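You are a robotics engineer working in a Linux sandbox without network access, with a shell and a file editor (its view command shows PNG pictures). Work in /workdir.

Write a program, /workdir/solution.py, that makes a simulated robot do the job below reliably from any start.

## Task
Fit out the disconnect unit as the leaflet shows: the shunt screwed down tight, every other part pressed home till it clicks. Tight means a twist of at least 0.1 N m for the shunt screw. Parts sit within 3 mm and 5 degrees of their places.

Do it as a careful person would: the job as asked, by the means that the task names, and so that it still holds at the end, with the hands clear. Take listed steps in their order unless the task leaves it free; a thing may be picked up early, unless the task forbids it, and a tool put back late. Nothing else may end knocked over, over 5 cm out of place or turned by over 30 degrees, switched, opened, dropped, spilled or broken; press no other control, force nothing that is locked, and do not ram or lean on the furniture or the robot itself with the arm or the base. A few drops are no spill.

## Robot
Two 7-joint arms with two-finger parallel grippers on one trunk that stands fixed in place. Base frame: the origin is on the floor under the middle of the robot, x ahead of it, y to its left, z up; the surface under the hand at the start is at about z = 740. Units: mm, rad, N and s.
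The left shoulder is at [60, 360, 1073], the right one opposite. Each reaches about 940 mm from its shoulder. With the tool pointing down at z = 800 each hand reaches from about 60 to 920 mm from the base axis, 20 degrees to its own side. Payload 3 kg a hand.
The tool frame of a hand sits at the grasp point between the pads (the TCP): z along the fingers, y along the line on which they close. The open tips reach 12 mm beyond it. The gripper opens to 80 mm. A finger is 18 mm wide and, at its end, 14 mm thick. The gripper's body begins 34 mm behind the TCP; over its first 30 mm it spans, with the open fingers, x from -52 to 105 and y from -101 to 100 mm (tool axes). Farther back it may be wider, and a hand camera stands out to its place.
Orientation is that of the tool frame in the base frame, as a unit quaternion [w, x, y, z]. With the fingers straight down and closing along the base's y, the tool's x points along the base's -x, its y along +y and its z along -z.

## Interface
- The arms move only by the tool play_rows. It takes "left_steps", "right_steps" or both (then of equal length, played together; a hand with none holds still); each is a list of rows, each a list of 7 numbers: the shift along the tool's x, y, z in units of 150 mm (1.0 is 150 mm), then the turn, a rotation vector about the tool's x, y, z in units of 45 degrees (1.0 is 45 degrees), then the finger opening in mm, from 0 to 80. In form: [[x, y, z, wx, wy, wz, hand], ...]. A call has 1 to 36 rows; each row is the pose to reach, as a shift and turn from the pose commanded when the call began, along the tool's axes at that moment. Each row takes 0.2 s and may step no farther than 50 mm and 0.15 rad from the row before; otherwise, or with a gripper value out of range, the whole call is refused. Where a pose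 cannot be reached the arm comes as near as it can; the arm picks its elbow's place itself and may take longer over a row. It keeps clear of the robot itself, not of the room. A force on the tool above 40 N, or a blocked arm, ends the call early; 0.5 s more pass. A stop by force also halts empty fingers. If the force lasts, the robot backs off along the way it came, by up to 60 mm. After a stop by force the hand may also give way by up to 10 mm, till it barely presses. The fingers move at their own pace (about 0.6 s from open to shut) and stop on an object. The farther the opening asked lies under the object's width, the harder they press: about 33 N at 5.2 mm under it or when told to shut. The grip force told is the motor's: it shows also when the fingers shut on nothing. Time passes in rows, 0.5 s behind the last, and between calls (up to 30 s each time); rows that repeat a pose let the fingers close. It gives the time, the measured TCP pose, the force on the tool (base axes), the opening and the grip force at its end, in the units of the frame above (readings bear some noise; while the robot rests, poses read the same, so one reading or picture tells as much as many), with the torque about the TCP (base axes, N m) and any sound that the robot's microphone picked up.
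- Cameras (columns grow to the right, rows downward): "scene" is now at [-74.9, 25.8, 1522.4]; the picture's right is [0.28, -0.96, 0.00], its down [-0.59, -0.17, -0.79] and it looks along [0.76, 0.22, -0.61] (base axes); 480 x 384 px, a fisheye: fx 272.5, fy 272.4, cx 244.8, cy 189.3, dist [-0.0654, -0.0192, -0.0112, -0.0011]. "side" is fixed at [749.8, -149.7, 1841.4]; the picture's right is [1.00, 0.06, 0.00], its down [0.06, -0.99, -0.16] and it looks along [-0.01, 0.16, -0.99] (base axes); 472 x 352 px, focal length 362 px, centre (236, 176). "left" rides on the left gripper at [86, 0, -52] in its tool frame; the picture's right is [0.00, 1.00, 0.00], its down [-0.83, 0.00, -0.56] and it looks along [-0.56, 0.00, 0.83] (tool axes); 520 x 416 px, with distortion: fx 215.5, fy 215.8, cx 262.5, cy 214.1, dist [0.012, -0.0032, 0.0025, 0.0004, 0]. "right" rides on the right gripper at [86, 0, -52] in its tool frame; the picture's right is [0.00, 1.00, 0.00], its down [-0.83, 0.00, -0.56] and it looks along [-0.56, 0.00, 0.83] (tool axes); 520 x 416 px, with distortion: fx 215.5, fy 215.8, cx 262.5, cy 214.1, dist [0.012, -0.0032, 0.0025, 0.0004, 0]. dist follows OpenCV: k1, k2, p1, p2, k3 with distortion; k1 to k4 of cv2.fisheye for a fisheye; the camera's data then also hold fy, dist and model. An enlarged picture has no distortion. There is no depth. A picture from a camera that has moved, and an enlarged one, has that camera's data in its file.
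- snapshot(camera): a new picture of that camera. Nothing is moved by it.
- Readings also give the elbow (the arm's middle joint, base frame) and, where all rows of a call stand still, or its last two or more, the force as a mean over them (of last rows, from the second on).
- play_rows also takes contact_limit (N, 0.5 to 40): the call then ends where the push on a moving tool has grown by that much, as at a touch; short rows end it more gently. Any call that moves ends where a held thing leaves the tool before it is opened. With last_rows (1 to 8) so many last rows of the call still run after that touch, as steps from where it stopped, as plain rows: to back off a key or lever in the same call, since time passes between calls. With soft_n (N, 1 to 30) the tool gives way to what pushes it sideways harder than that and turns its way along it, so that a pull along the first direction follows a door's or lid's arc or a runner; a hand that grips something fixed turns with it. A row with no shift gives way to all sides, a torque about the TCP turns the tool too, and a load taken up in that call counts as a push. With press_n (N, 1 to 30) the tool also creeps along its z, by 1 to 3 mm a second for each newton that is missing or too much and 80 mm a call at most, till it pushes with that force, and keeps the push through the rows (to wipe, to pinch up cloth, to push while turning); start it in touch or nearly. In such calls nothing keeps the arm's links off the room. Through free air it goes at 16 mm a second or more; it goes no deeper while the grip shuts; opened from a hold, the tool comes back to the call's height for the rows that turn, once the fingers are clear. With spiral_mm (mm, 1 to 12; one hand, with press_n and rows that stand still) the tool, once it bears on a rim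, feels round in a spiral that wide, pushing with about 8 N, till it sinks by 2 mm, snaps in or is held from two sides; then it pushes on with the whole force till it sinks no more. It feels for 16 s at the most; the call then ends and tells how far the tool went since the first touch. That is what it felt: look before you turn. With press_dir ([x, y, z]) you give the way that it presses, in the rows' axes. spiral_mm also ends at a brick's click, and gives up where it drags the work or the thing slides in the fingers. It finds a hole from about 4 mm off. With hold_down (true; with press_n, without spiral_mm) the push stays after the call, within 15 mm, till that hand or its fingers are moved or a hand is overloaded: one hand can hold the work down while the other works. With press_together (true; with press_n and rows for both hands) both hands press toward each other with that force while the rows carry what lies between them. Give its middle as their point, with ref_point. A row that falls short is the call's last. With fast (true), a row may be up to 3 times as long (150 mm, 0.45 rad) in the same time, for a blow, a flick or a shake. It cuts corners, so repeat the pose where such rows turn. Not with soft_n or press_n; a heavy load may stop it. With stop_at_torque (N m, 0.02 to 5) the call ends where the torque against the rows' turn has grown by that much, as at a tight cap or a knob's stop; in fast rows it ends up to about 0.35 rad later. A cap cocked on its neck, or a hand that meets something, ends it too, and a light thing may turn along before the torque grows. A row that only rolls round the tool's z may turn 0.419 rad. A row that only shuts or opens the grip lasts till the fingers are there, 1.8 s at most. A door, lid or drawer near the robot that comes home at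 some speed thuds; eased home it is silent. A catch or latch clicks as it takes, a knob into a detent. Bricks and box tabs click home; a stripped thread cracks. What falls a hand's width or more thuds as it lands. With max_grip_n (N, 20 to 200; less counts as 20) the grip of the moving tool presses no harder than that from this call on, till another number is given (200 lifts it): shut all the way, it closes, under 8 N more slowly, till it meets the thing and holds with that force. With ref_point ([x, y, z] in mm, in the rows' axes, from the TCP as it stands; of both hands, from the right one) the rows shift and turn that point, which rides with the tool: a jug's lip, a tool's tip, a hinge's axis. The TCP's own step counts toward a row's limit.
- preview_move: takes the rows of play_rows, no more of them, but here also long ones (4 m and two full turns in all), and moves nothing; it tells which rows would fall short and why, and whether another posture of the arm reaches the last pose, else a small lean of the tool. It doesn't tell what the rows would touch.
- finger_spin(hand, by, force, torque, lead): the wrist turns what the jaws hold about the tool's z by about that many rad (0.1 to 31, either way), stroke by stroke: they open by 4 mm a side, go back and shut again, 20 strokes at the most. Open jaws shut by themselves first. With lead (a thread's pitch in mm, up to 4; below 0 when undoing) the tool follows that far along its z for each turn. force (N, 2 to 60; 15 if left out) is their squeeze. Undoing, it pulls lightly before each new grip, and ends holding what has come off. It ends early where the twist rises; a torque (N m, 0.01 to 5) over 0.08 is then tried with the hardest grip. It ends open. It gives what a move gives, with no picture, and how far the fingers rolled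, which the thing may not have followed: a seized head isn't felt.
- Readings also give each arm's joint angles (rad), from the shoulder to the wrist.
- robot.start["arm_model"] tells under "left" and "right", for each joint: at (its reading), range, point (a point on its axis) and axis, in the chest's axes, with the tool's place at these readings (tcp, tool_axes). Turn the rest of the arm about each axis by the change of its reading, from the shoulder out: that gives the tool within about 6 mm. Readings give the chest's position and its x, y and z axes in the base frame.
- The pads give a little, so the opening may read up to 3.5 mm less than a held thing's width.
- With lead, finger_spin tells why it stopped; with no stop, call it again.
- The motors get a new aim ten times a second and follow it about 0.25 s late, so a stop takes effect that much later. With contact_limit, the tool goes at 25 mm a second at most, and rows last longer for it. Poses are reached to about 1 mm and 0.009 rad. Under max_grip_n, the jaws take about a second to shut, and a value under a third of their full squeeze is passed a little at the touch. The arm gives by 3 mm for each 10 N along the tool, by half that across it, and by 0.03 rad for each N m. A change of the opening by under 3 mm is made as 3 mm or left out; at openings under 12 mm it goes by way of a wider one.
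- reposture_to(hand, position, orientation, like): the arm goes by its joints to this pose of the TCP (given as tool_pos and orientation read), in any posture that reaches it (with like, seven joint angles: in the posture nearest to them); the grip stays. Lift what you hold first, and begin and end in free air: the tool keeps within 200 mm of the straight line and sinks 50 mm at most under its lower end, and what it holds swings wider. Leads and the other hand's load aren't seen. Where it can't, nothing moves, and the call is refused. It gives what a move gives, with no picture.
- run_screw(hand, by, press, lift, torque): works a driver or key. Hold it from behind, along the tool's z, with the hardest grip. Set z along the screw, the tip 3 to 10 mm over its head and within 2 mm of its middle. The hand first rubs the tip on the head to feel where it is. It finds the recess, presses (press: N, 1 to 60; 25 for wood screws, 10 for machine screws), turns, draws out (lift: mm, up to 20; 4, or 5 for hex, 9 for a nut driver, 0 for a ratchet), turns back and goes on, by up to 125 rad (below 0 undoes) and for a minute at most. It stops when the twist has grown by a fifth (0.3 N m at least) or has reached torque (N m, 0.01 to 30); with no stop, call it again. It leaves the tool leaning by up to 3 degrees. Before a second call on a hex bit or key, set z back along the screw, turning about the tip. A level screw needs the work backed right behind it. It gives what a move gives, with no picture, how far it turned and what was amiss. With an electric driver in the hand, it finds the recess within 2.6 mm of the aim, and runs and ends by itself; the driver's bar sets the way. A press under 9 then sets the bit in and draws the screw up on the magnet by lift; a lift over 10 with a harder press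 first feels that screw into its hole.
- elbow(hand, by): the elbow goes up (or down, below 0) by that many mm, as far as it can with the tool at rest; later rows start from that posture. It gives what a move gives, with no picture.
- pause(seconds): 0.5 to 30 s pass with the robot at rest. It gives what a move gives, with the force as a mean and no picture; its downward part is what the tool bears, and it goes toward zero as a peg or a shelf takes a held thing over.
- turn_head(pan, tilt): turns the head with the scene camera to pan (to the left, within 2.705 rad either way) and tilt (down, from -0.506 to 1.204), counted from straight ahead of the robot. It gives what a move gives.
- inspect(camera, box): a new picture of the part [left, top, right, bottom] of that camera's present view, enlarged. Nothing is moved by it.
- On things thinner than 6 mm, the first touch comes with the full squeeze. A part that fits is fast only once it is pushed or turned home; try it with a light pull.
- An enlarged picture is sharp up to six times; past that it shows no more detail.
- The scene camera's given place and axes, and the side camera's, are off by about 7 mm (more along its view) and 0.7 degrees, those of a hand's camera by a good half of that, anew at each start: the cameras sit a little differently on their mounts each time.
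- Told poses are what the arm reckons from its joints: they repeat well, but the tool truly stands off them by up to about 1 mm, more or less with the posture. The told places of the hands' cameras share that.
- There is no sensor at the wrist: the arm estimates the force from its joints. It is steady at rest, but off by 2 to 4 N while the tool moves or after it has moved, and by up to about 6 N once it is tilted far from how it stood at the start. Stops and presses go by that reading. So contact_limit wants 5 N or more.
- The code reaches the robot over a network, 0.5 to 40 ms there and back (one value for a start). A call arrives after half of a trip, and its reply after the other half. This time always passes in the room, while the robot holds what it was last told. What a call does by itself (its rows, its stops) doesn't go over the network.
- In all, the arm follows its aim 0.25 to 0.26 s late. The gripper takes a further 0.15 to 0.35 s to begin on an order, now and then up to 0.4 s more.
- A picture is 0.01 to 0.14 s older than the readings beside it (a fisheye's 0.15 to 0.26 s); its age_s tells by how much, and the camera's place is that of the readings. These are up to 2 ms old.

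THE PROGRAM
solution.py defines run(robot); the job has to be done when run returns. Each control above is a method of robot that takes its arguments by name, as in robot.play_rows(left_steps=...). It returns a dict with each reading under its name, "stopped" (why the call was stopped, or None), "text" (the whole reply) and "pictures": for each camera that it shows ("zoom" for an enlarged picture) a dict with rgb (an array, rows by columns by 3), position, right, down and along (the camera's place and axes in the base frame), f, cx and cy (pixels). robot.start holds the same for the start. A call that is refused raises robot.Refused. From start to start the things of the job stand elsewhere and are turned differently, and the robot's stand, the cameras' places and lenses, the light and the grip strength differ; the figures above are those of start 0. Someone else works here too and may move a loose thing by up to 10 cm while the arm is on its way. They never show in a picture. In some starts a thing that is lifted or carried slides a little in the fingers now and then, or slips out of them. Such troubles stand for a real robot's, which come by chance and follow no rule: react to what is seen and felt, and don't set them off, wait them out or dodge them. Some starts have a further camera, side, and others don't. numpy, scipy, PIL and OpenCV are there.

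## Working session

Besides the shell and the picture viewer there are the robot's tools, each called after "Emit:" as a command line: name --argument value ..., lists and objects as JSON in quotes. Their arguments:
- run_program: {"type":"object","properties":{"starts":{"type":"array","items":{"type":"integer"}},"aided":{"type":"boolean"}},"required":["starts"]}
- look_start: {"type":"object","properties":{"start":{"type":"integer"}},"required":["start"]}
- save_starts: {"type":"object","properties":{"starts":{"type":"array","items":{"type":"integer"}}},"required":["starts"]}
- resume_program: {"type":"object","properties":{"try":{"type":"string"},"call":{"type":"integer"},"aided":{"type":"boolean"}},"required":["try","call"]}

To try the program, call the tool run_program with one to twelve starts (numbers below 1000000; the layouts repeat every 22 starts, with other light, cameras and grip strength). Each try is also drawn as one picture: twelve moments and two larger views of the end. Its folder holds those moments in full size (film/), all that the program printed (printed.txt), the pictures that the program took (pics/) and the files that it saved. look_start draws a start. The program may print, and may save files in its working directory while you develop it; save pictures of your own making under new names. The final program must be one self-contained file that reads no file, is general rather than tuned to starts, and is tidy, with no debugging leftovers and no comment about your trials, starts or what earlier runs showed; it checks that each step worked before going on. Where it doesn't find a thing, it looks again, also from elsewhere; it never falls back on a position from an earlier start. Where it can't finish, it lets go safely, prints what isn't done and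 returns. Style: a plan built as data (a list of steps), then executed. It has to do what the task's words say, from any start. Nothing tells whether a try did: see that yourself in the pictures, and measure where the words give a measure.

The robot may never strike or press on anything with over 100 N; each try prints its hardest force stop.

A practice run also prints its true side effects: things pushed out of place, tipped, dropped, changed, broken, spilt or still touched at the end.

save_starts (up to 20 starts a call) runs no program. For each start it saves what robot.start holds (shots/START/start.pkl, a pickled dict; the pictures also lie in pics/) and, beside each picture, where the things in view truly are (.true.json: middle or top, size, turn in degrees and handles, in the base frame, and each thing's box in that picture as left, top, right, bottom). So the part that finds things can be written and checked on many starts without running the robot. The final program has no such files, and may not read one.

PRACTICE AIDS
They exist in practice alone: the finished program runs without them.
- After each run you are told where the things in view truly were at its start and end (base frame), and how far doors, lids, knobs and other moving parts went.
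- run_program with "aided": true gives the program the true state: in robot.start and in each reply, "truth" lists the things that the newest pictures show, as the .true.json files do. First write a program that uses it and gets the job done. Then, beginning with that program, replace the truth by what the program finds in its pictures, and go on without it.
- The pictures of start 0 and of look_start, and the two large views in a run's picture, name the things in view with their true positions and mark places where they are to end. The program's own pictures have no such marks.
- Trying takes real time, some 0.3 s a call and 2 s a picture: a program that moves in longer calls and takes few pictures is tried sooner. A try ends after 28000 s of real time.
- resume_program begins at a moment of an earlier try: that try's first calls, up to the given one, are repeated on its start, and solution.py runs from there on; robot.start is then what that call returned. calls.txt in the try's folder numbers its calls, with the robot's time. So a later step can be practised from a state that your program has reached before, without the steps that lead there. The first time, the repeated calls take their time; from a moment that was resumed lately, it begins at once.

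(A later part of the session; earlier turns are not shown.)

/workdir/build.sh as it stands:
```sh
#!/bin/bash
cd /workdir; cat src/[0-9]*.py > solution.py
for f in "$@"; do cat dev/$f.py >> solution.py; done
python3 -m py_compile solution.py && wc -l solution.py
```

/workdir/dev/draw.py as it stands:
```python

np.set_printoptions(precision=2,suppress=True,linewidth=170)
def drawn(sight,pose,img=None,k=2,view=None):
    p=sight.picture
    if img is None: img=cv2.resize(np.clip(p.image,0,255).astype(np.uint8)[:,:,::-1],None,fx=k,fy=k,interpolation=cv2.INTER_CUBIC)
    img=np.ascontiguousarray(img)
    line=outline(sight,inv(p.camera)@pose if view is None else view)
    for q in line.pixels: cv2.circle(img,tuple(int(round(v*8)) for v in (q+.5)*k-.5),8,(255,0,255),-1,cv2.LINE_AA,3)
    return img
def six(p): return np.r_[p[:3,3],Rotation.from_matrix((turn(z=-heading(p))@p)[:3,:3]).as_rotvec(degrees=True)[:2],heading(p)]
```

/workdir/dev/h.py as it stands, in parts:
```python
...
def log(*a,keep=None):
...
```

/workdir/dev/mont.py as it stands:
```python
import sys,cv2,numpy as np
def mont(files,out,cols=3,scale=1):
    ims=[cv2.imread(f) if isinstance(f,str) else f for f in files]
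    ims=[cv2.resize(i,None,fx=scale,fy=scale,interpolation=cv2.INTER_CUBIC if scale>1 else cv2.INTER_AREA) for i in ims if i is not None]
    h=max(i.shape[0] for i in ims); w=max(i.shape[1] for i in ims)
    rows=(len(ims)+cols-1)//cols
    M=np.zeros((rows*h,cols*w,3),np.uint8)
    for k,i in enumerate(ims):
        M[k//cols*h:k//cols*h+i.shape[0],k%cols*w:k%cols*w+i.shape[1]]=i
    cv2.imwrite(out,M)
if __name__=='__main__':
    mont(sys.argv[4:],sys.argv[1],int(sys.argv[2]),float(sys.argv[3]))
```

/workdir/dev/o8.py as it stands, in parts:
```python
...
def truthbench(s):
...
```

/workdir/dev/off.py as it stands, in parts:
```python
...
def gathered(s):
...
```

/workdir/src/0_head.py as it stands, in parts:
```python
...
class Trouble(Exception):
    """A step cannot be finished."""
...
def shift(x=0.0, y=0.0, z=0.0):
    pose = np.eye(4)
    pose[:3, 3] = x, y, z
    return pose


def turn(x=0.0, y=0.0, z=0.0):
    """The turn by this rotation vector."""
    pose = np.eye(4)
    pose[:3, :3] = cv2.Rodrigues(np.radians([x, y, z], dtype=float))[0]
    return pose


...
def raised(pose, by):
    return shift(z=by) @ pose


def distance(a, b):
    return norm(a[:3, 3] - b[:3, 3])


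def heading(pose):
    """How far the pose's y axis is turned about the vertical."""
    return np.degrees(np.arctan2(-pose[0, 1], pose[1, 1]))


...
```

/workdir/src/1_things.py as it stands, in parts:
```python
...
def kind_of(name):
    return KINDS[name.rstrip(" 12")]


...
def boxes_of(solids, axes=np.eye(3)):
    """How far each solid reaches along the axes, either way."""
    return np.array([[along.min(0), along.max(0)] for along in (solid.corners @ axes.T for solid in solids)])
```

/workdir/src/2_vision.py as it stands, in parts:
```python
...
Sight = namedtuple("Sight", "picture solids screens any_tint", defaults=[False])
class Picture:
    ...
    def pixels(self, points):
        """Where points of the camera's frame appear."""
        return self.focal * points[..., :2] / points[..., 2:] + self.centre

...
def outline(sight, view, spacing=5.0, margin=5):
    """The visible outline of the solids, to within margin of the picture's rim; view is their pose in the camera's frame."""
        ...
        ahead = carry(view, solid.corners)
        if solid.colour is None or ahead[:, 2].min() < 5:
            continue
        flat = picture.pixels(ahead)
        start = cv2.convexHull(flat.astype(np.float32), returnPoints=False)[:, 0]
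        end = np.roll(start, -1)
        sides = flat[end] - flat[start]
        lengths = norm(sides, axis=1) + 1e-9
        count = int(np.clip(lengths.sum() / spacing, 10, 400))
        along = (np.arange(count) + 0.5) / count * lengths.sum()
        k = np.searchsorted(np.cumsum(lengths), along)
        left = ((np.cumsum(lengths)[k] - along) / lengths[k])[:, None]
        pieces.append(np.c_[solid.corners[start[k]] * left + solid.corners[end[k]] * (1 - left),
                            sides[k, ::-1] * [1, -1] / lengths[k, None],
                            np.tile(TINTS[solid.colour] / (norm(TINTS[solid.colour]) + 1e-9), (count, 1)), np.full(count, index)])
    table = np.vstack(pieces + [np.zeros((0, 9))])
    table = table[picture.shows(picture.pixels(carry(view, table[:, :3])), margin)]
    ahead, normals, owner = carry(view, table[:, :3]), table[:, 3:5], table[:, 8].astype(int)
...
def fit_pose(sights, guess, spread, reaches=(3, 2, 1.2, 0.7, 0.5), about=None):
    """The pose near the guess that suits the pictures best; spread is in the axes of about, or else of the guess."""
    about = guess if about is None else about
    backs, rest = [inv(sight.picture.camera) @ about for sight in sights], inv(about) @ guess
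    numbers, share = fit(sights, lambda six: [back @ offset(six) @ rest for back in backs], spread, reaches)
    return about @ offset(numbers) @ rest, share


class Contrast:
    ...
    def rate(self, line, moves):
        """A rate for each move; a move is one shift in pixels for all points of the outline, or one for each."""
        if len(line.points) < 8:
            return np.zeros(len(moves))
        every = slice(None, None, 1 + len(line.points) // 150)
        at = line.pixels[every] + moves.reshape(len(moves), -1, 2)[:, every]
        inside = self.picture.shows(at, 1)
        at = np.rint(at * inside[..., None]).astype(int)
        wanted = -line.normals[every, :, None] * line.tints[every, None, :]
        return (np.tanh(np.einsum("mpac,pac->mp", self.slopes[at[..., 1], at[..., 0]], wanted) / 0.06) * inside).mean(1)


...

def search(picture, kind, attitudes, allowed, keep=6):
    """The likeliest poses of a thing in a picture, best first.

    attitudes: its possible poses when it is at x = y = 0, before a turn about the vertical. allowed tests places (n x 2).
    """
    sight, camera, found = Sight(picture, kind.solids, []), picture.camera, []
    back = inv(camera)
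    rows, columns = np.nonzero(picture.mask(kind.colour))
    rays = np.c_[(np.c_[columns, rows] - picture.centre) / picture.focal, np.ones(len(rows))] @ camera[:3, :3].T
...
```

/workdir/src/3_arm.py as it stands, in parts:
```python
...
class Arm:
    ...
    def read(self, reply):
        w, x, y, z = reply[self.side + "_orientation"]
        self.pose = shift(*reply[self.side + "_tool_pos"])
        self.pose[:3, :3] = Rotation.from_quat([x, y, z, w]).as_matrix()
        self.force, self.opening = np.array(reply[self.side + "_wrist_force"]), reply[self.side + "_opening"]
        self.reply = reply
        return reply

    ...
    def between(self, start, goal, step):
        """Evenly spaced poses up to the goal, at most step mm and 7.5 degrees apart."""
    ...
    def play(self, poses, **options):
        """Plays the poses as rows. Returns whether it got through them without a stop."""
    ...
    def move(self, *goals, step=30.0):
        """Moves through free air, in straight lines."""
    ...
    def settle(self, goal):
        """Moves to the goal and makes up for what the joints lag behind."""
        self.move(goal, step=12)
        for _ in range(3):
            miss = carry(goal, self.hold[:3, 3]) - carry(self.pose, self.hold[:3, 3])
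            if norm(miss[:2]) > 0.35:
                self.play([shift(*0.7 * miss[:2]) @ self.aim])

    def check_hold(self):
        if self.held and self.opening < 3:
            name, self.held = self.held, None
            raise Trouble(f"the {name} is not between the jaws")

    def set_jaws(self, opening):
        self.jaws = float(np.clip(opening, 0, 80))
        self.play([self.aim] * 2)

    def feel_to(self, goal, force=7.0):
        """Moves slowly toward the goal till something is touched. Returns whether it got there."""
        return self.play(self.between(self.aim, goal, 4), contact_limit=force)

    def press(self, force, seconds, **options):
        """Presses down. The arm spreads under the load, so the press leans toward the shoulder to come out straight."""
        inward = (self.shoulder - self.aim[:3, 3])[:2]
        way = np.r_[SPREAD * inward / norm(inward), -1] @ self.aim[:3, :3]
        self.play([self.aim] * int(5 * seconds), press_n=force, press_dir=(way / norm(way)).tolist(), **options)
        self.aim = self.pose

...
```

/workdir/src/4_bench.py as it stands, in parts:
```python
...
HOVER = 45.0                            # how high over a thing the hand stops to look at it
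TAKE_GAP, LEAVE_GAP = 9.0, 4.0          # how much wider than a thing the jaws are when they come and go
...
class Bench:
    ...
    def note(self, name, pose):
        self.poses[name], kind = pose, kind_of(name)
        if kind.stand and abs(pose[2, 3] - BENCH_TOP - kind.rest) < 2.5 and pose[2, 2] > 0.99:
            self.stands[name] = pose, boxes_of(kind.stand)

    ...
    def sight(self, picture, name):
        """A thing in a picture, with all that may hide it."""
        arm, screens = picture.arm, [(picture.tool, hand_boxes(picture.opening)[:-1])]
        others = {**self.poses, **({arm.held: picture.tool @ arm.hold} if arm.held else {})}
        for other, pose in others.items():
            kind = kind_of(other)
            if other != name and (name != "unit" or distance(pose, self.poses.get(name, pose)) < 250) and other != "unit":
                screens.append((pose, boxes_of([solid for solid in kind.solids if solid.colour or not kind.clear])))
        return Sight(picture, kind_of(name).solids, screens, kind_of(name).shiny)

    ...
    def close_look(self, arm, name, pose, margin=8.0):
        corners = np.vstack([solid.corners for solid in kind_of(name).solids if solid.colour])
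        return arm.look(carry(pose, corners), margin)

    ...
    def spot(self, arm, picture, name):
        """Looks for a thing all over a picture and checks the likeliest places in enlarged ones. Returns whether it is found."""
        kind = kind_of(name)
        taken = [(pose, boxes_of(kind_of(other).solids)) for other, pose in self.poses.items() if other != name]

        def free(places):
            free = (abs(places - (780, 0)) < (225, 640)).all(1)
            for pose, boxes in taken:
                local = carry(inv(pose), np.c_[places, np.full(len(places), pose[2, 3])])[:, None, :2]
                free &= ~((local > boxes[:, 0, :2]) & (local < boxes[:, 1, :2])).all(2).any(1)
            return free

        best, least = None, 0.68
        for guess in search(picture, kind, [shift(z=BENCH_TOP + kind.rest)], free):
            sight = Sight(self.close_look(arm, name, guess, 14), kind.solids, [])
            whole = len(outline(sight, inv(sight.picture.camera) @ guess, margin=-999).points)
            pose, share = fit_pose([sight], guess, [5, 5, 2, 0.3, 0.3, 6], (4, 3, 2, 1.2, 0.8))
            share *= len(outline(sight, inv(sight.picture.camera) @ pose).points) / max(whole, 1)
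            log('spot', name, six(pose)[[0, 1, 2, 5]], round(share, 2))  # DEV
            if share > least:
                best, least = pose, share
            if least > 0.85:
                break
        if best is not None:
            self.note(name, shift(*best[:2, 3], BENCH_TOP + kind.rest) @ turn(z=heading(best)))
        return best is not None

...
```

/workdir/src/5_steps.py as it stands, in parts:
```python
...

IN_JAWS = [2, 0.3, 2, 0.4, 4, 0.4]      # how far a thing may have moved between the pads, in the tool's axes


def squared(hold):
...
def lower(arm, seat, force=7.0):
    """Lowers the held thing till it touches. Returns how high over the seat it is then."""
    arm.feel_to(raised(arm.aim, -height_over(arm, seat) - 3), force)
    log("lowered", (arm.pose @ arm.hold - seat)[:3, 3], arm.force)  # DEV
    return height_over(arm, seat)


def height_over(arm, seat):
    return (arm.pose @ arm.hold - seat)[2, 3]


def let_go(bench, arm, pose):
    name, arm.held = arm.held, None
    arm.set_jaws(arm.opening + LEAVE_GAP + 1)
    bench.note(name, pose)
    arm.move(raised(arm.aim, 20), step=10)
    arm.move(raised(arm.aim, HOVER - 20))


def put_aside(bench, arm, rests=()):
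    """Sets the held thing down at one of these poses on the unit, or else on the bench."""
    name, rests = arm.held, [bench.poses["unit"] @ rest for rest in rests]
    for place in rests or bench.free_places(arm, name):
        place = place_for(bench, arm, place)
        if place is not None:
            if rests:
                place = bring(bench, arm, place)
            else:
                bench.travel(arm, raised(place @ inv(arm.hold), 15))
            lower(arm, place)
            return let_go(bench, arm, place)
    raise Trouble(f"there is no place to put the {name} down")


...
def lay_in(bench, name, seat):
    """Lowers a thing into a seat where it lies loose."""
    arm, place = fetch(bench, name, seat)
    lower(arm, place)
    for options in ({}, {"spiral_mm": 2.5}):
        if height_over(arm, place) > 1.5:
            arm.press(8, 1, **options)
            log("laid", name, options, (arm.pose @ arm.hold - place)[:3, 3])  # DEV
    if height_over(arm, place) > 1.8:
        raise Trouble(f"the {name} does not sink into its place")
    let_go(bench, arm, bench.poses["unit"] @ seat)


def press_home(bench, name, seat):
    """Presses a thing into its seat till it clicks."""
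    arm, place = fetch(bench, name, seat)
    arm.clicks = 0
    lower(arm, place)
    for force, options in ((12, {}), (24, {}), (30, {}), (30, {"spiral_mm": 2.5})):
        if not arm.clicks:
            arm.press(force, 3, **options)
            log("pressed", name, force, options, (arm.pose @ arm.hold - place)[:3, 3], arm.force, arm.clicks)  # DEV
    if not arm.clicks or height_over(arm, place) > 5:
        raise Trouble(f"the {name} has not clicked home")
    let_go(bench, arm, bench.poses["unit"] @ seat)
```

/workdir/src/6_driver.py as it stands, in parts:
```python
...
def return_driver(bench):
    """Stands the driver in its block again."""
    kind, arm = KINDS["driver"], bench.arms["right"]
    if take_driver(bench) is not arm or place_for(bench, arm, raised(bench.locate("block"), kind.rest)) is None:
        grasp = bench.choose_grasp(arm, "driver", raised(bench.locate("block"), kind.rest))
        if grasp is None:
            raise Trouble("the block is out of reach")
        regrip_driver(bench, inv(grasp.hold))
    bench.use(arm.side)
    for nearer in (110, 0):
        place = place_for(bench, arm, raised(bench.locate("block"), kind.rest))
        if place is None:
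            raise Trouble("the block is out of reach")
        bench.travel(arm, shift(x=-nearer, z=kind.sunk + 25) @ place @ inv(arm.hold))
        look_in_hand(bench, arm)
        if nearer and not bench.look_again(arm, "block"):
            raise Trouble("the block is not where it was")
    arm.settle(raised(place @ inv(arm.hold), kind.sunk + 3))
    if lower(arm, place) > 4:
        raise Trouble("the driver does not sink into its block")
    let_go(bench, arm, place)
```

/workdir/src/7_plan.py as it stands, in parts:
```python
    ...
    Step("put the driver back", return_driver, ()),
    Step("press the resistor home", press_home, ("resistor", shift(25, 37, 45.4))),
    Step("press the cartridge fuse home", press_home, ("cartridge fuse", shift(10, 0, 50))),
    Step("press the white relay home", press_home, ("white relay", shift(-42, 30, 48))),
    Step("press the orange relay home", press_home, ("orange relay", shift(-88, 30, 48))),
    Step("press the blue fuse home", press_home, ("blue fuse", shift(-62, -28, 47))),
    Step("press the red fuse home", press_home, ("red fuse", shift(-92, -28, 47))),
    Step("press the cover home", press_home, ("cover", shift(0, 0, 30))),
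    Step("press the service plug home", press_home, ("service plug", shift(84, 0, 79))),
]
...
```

```bash
cd /workdir && python3 - <<'E'
p='src/2_vision.py'; s=open(p).read()
s=s.replace('''        count = int(np.clip(lengths.sum() / spacing, 10, 400))
''','''        if lengths.sum() < 18 and not np.ptp(solid.corners[:, 2]):
            continue
        count = int(np.clip(lengths.sum() / spacing, 10, 400))
''')
open(p,'w').write(s)

p='src/4_bench.py'; s=open(p).read()
s=s.replace('''        others = {**self.poses''','''        screens += [(raised(pose, -1), boxes) for pose, boxes in self.stands.values()]
        others = {**self.poses''')
s=s.replace('''            sight = Sight(self.close_look(arm, name, guess, 14), kind.solids, [])
''','''            screens = [(raised(guess, -1), boxes_of(kind.stand))] if kind.stand else []
            sight = Sight(self.close_look(arm, name, guess, 14), kind.solids, screens)
''')
open(p,'w').write(s)

p='src/5_steps.py'; s=open(p).read()
s=s.replace('''def let_go(bench, arm, pose):
    name, arm.held = arm.held, None
    arm.set_jaws(arm.opening + LEAVE_GAP + 1)
    bench.note(name, pose)
    arm.move(raised(arm.aim, 20), step=10)
    arm.move(raised(arm.aim, HOVER - 20))
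''','''def sink(arm, seat):
    """Lowers the held thing into a seat where it lies loose. Where it lands on the rim, it hops round till it goes in."""
    for x, y in HOPS:
        if x or y:
            arm.settle(shift(x, y, height_over(arm, seat) + 2.5) @ seat @ inv(arm.hold))
        before = np.inf
        while lower(arm, seat) > 1.5 and height_over(arm, seat) < before - 2:
            before = height_over(arm, seat)
            arm.press(7, 1)
        if height_over(arm, seat) < 1.8:
            return
    raise Trouble(f"the {arm.held} does not sink into its place")


def let_go(bench, arm, pose):
    name, arm.held, clear = arm.held, None, raised(arm.aim, HOVER)
    arm.set_jaws(arm.opening + LEAVE_GAP + 1)
    bench.note(name, pose)
    arm.play(arm.between(arm.aim, raised(clear, 20 - HOVER), 10))
    arm.move(clear)
''')
a=s.index("    lower(arm, place)\n    for options in ({}, {"); b=s.index('    let_go(bench, arm, bench.poses["unit"] @ seat)')
s=s[:a]+"    sink(arm, place)\n"+s[b:]
s=s.replace('''in the tool's axes
''','''in the tool's axes
HOPS = [(0, 0), (1.1, 0), (-1.1, 0), (0, 1.1), (0, -1.1), (1.4, 1.4), (-1.4, 1.4), (-1.4, -1.4), (1.4, -1.4)]
''',1)
s=s.replace('''    arm.feel_to(raised(arm.aim, -height_over(arm, seat) - 3), force)
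''','''    arm.feel_to(raised(arm.aim, -height_over(arm, seat) - 3), force)
    arm.check_hold()
''')
s=s.replace("height_over(arm, place) > 5:","height_over(arm, place) > 3:")
open(p,'w').write(s)

p='src/6_driver.py'; s=open(p).read()
s=s.replace('''    if lower(arm, place) > 4:
        raise Trouble("the driver does not sink into its block")
''','''    sink(arm, place)
''')
open(p,'w').write(s)
p='src/7_plan.py'; s=open(p).read()
for a,b in (("shift(25, 37, 45.4)","shift(25, 37, 46.2)"),("shift(10, 0, 50)","shift(10, 0, 52.7)"),("shift(-42, 30, 48)","shift(-42, 30, 49)"),("shift(-88, 30, 48)","shift(-88, 30, 49)"),("shift(-62, -28, 47)","shift(-62, -28, 48)"),("shift(-92, -28, 47)","shift(-92, -28, 48)"),("shift(84, 0, 79)","shift(84, 0, 82)")):
    assert a in s; s=s.replace(a,b)
open(p,'w').write(s)
E
sed -n 1,34p dev/o4b.py
```

```text
from off import *
M=pickle.load(open('mounts2.pkl','rb'))
base=[("dark",[[9.0,1.0,8.3],[9.0,8,8.3],[9.0,8,-7],[-9.0,8,-7],[-9.0,1.0,-7],[-9.0,1.0,8.3],[9.0,1.0,-7]]),
      ("white",[[9.0,8,8.3],[9.0,13,8.3],[9.0,13,-7],[9.0,8,-7]])]
sights=[];meta=[];cams=[]
for s in range(2,8):
    arms,P,st=gathered(s)
    for side,a in arms.items():
        a.mount=M[s,side]; cams.append((s,side,a,P))
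        for n in ('u0','u1','u2','g70','g40','g12'):
            p=P[side+n]
            for sg in (1,-1):
                for j,(c,k) in enumerate(base):
                    sights.append(Sight(p,[Solid(c,np.array(k,float))],[])); meta.append((len(cams)-1,p,sg,j))
def A(n,j):
    a=np.eye(4); q=n[j*7:j*7+7]
    a[:3,:3]+=np.diag(q[3:6])/10; a[:3,3]=q[:3]; a[1,2]=q[6]/10
    return a
def views(n):
    AA=[A(n,j) for j in range(2)]
    B=[inv(a.mount@offset(n[14+6*i:20+6*i])) for i,(_,_,a,_) in enumerate(cams)]
    return [B[i]@np.diag([1,sg,1,1.])@shift(y=p.opening/2)@AA[j] for i,p,sg,j in meta]
n,share=fit(sights,views,np.r_[[2,1,1,1,2,1,1e-4]*2,[.3,.3,.3,.02,.02,.08]*len(cams)],(1.5,1.2,.8,.5,.4))
print(share)
for j in range(2): print(carry(A(n,j),base[j][1]))
print(n[14:].reshape(-1,6))
V=views(n); ims=[]
for i in (0,3,7):
  for nm in ('u2','g40'):
    p=cams[i][3][cams[i][1]+nm]; img=None
    for sgt,v,m in zip(sights,V,meta):
        if m[1] is p: img=drawn(sgt,None,img,3,v)
    ims.append(img[780:1100,250:900])
mont(ims,'../view/m1.png',2,1)
```

```bash
cd /workdir/dev && cat > o18.py <<'E'
from off import *
import o8
SH={'right':["unit","block","shunt","cartridge fuse","service plug","screw 1"],'left':["cover","resistor","white relay","orange relay","blue fuse","red fuse"]}
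res={}
for s in range(2,8):
    arms,P,st=gathered(s); T=o8.truthbench(s).poses
    if s==2: print(list(P))
    for side,names in SH.items():
        p=P[side+sys.argv[1]]
        for n in names:
            k=kind_of(n); t=time.time()
            c=search(p,k,[shift(z=740+k.rest)],lambda pl:(abs(pl-(780,0))<(225,640)).all(1))
            ok=[i for i,g in enumerate(c) if min(distance(g,T[m]) for m in T if kind_of(m) is k)<12 and (k.symmetry==1 or abs((heading(g)-heading(T[n])+k.symmetry/2)%k.symmetry-k.symmetry/2)<12 or n in('block','cover'))]
            res.setdefault(n,[]).append(('%d'%ok[0] if ok else '-')+'(%.1fs)'%(time.time()-t))
for n,v in res.items(): print(n,' '.join(v))
E
python3 o18.py 0 2>&1 | tail -14
```

```text
['rightwide', 'rightq0', 'rightq1', 'rightq2', 'rightq3', 'rightu0', 'rightu1', 'rightu2', 'rightg70', 'rightg40', 'rightg12', 'leftwide', 'leftq0', 'leftq1', 'leftq2', 'leftq3', 'leftu0', 'leftu1', 'leftu2', 'leftg70', 'leftg40', 'leftg12']
Traceback (most recent call last):
  File "/workdir/dev/o18.py", line 9, in <module>
    p=P[side+sys.argv[1]]
      ~^^^^^^^^^^^^^^^^^^
KeyError: 'right0'
```

```bash
cd /workdir/dev && python3 o18.py wide 2>&1 | tail -12
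```

```text
unit 0(2.6s) 0(3.2s) 0(3.6s) 0(4.0s) 0(8.4s) 0(3.5s)
block 0(3.3s) 0(3.9s) 0(4.0s) 0(4.1s) 0(4.1s) 0(5.2s)
shunt 0(1.6s) 0(1.8s) 0(2.4s) 0(1.9s) 0(1.7s) 0(2.4s)
cartridge fuse 2(1.3s) 0(1.2s) 0(1.4s) 1(1.9s) 4(1.3s) 5(1.6s)
service plug 0(0.9s) 0(0.9s) 0(1.3s) 2(1.1s) 0(1.0s) 0(1.5s)
screw 1 0(0.0s) 0(0.0s) 0(0.0s) 0(0.0s) 0(0.0s) 0(0.0s)
cover 0(4.2s) 0(3.8s) 0(5.1s) 0(7.8s) 0(5.5s) 0(4.8s)
resistor 0(0.2s) 0(0.2s) 0(0.2s) 0(0.4s) 0(0.3s) 0(0.3s)
white relay -(1.7s) -(1.7s) 1(2.2s) -(2.0s) -(2.1s) -(2.1s)
orange relay -(0.9s) -(0.6s) 0(1.1s) -(0.9s) 0(0.9s) 0(0.8s)
blue fuse 1(0.1s) 0(0.1s) 1(0.1s) 3(0.1s) 1(0.1s) 2(0.1s)
red fuse 1(0.1s) 1(0.1s) 0(0.1s) -(0.1s) 0(0.1s) 1(0.2s)
```

```bash
cd /workdir && python3 - <<'E'
p='src/2_vision.py'; s=open(p).read()
s=s.replace("if lengths.sum() < 18 and not","if lengths.sum() < 10 and not")
s=s.replace('''        if len(line.points) < 8:
            return np.zeros(len(moves))
        every = slice(None, None, 1 + len(line.points) // 150)
        at = line.pixels[every] + moves.reshape(len(moves), -1, 2)[:, every]
''','''        every = np.flatnonzero(line.tints.any(1))[::1 + len(line.points) // 150]
        if len(every) < 8:
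            return np.zeros(len(moves))
        at = line.pixels[every] + (moves[:, None] if moves.ndim == 2 else moves[:, every])
''')
open(p,'w').write(s)
p='src/4_bench.py'; s=open(p).read()
old=s[s.index("            whole = len(outline("):s.index("            if least > 0.85:")]
new='''            back = inv(sight.picture.camera)
            for angle in range(0, kind.symmetry, 90):
                pose, share = fit_pose([sight], guess @ turn(z=angle), [5, 5, 2, 0.3, 0.3, 6], (4, 3, 2, 1.2, 0.8))
                share *= len(outline(sight, back @ pose).points) / max(len(outline(sight, back @ pose, margin=-999).points), 1)
                log('spot', name, six(pose)[[0, 1, 2, 5]], round(share, 2))  # DEV
                if share > least:
                    best, least = pose, share
'''
s=s.replace(old,new); open(p,'w').write(s)
E
cd dev; python3 o18.py wide 2>&1 | tail -12; cd ..; ./build.sh draw h snap
```

```text
unit 0(4.8s) 0(4.8s) 0(4.7s) 0(4.3s) 0(10.2s) 0(4.7s)
block 0(4.6s) 0(4.2s) 0(4.0s) 0(3.5s) 0(3.7s) 0(5.4s)
shunt 0(2.2s) 0(2.0s) 0(1.9s) 0(1.6s) 0(1.8s) 0(2.4s)
cartridge fuse 3(1.5s) 0(1.2s) 0(1.1s) 2(1.2s) -(1.5s) 3(1.4s)
service plug 0(1.2s) 0(1.1s) 0(1.1s) 2(1.0s) 0(1.0s) 0(1.5s)
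screw 1 0(0.0s) 0(0.0s) 0(0.0s) 0(0.0s) 0(0.0s) 0(0.0s)
cover 0(5.6s) 0(3.8s) 0(5.3s) 0(6.0s) 0(5.4s) 0(4.6s)
resistor 0(0.2s) 0(0.2s) 0(0.2s) 0(0.3s) 0(0.3s) 0(0.2s)
white relay -(2.0s) -(1.7s) 1(2.0s) -(1.9s) -(2.2s) -(2.0s)
orange relay -(1.0s) -(0.5s) 0(0.8s) -(0.9s) 0(0.9s) 0(0.8s)
blue fuse 1(0.1s) 0(0.1s) 1(0.1s) 3(0.1s) 1(0.1s) 2(0.1s)
red fuse 1(0.1s) 1(0.1s) 0(0.1s) -(0.1s) 0(0.1s) 1(0.1s)
1332 solution.py
```

```bash
cd /workdir && grep -h "^spot cart" runs/024_start[78]/trace.txt | sed -E 's/ +/ /g'; cd dev; cat > o19.py <<'E'
from off import *
import o8
for s in (2,3,5):
    arms,P,st=gathered(s); T=o8.truthbench(s).poses
    for n in ('white relay',):
        k=kind_of(n); c=search(P['leftwide'],k,[shift(z=740+k.rest)],lambda pl:(abs(pl-(780,0))<(225,640)).all(1))
        print(six(T[n])[[0,1,5]],[six(g)[[0,1,5]].round().tolist() for g in c])
E
python3 o19.py
```

```text
spot cartridge fuse [ 621.9 -189.29 770.98 49.3 ] 0.13
spot cartridge fuse [ 644.13 -180.55 770.77 175.58] 0.14
spot cartridge fuse [ 633.31 -189.3 771.99 116.18] 0.95
spot cartridge fuse [ 670.75 -256.94 771.08 132.36] 0.14
spot cartridge fuse [ 668.52 -266.27 770.97 176.93] 0.16
spot cartridge fuse [ 674.6 -249.93 771.16 170.84] 0.19
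spot cartridge fuse [ 665.73 -272.04 771.02 144.05] 0.15
spot cartridge fuse [ 660.38 -256.67 771.59 68.39] 0.94
[663. 302. -74.] [[798.0, -12.0, -140.0], [661.0, 299.0, 110.0], [766.0, -50.0, 180.0], [795.0, -11.0, 110.0], [798.0, -8.0, -170.0], [730.0, -36.0, 180.0]]
[637. 324. -65.] [[800.0, -14.0, 180.0], [802.0, -16.0, -130.0], [799.0, -17.0, 110.0], [799.0, -17.0, 150.0], [732.0, -94.0, -170.0], [730.0, -42.0, 180.0]]
[644. 320. -93.] [[796.0, -12.0, -140.0], [794.0, -10.0, 180.0], [792.0, -12.0, 140.0], [792.0, -12.0, 100.0], [764.0, -52.0, 180.0], [724.0, -90.0, 180.0]]
```

```bash
cd /workdir && sed -i 's/allowed, keep=6)/allowed, keep=8)/' src/2_vision.py && ./build.sh draw h snap
```

```text
1332 solution.py
```

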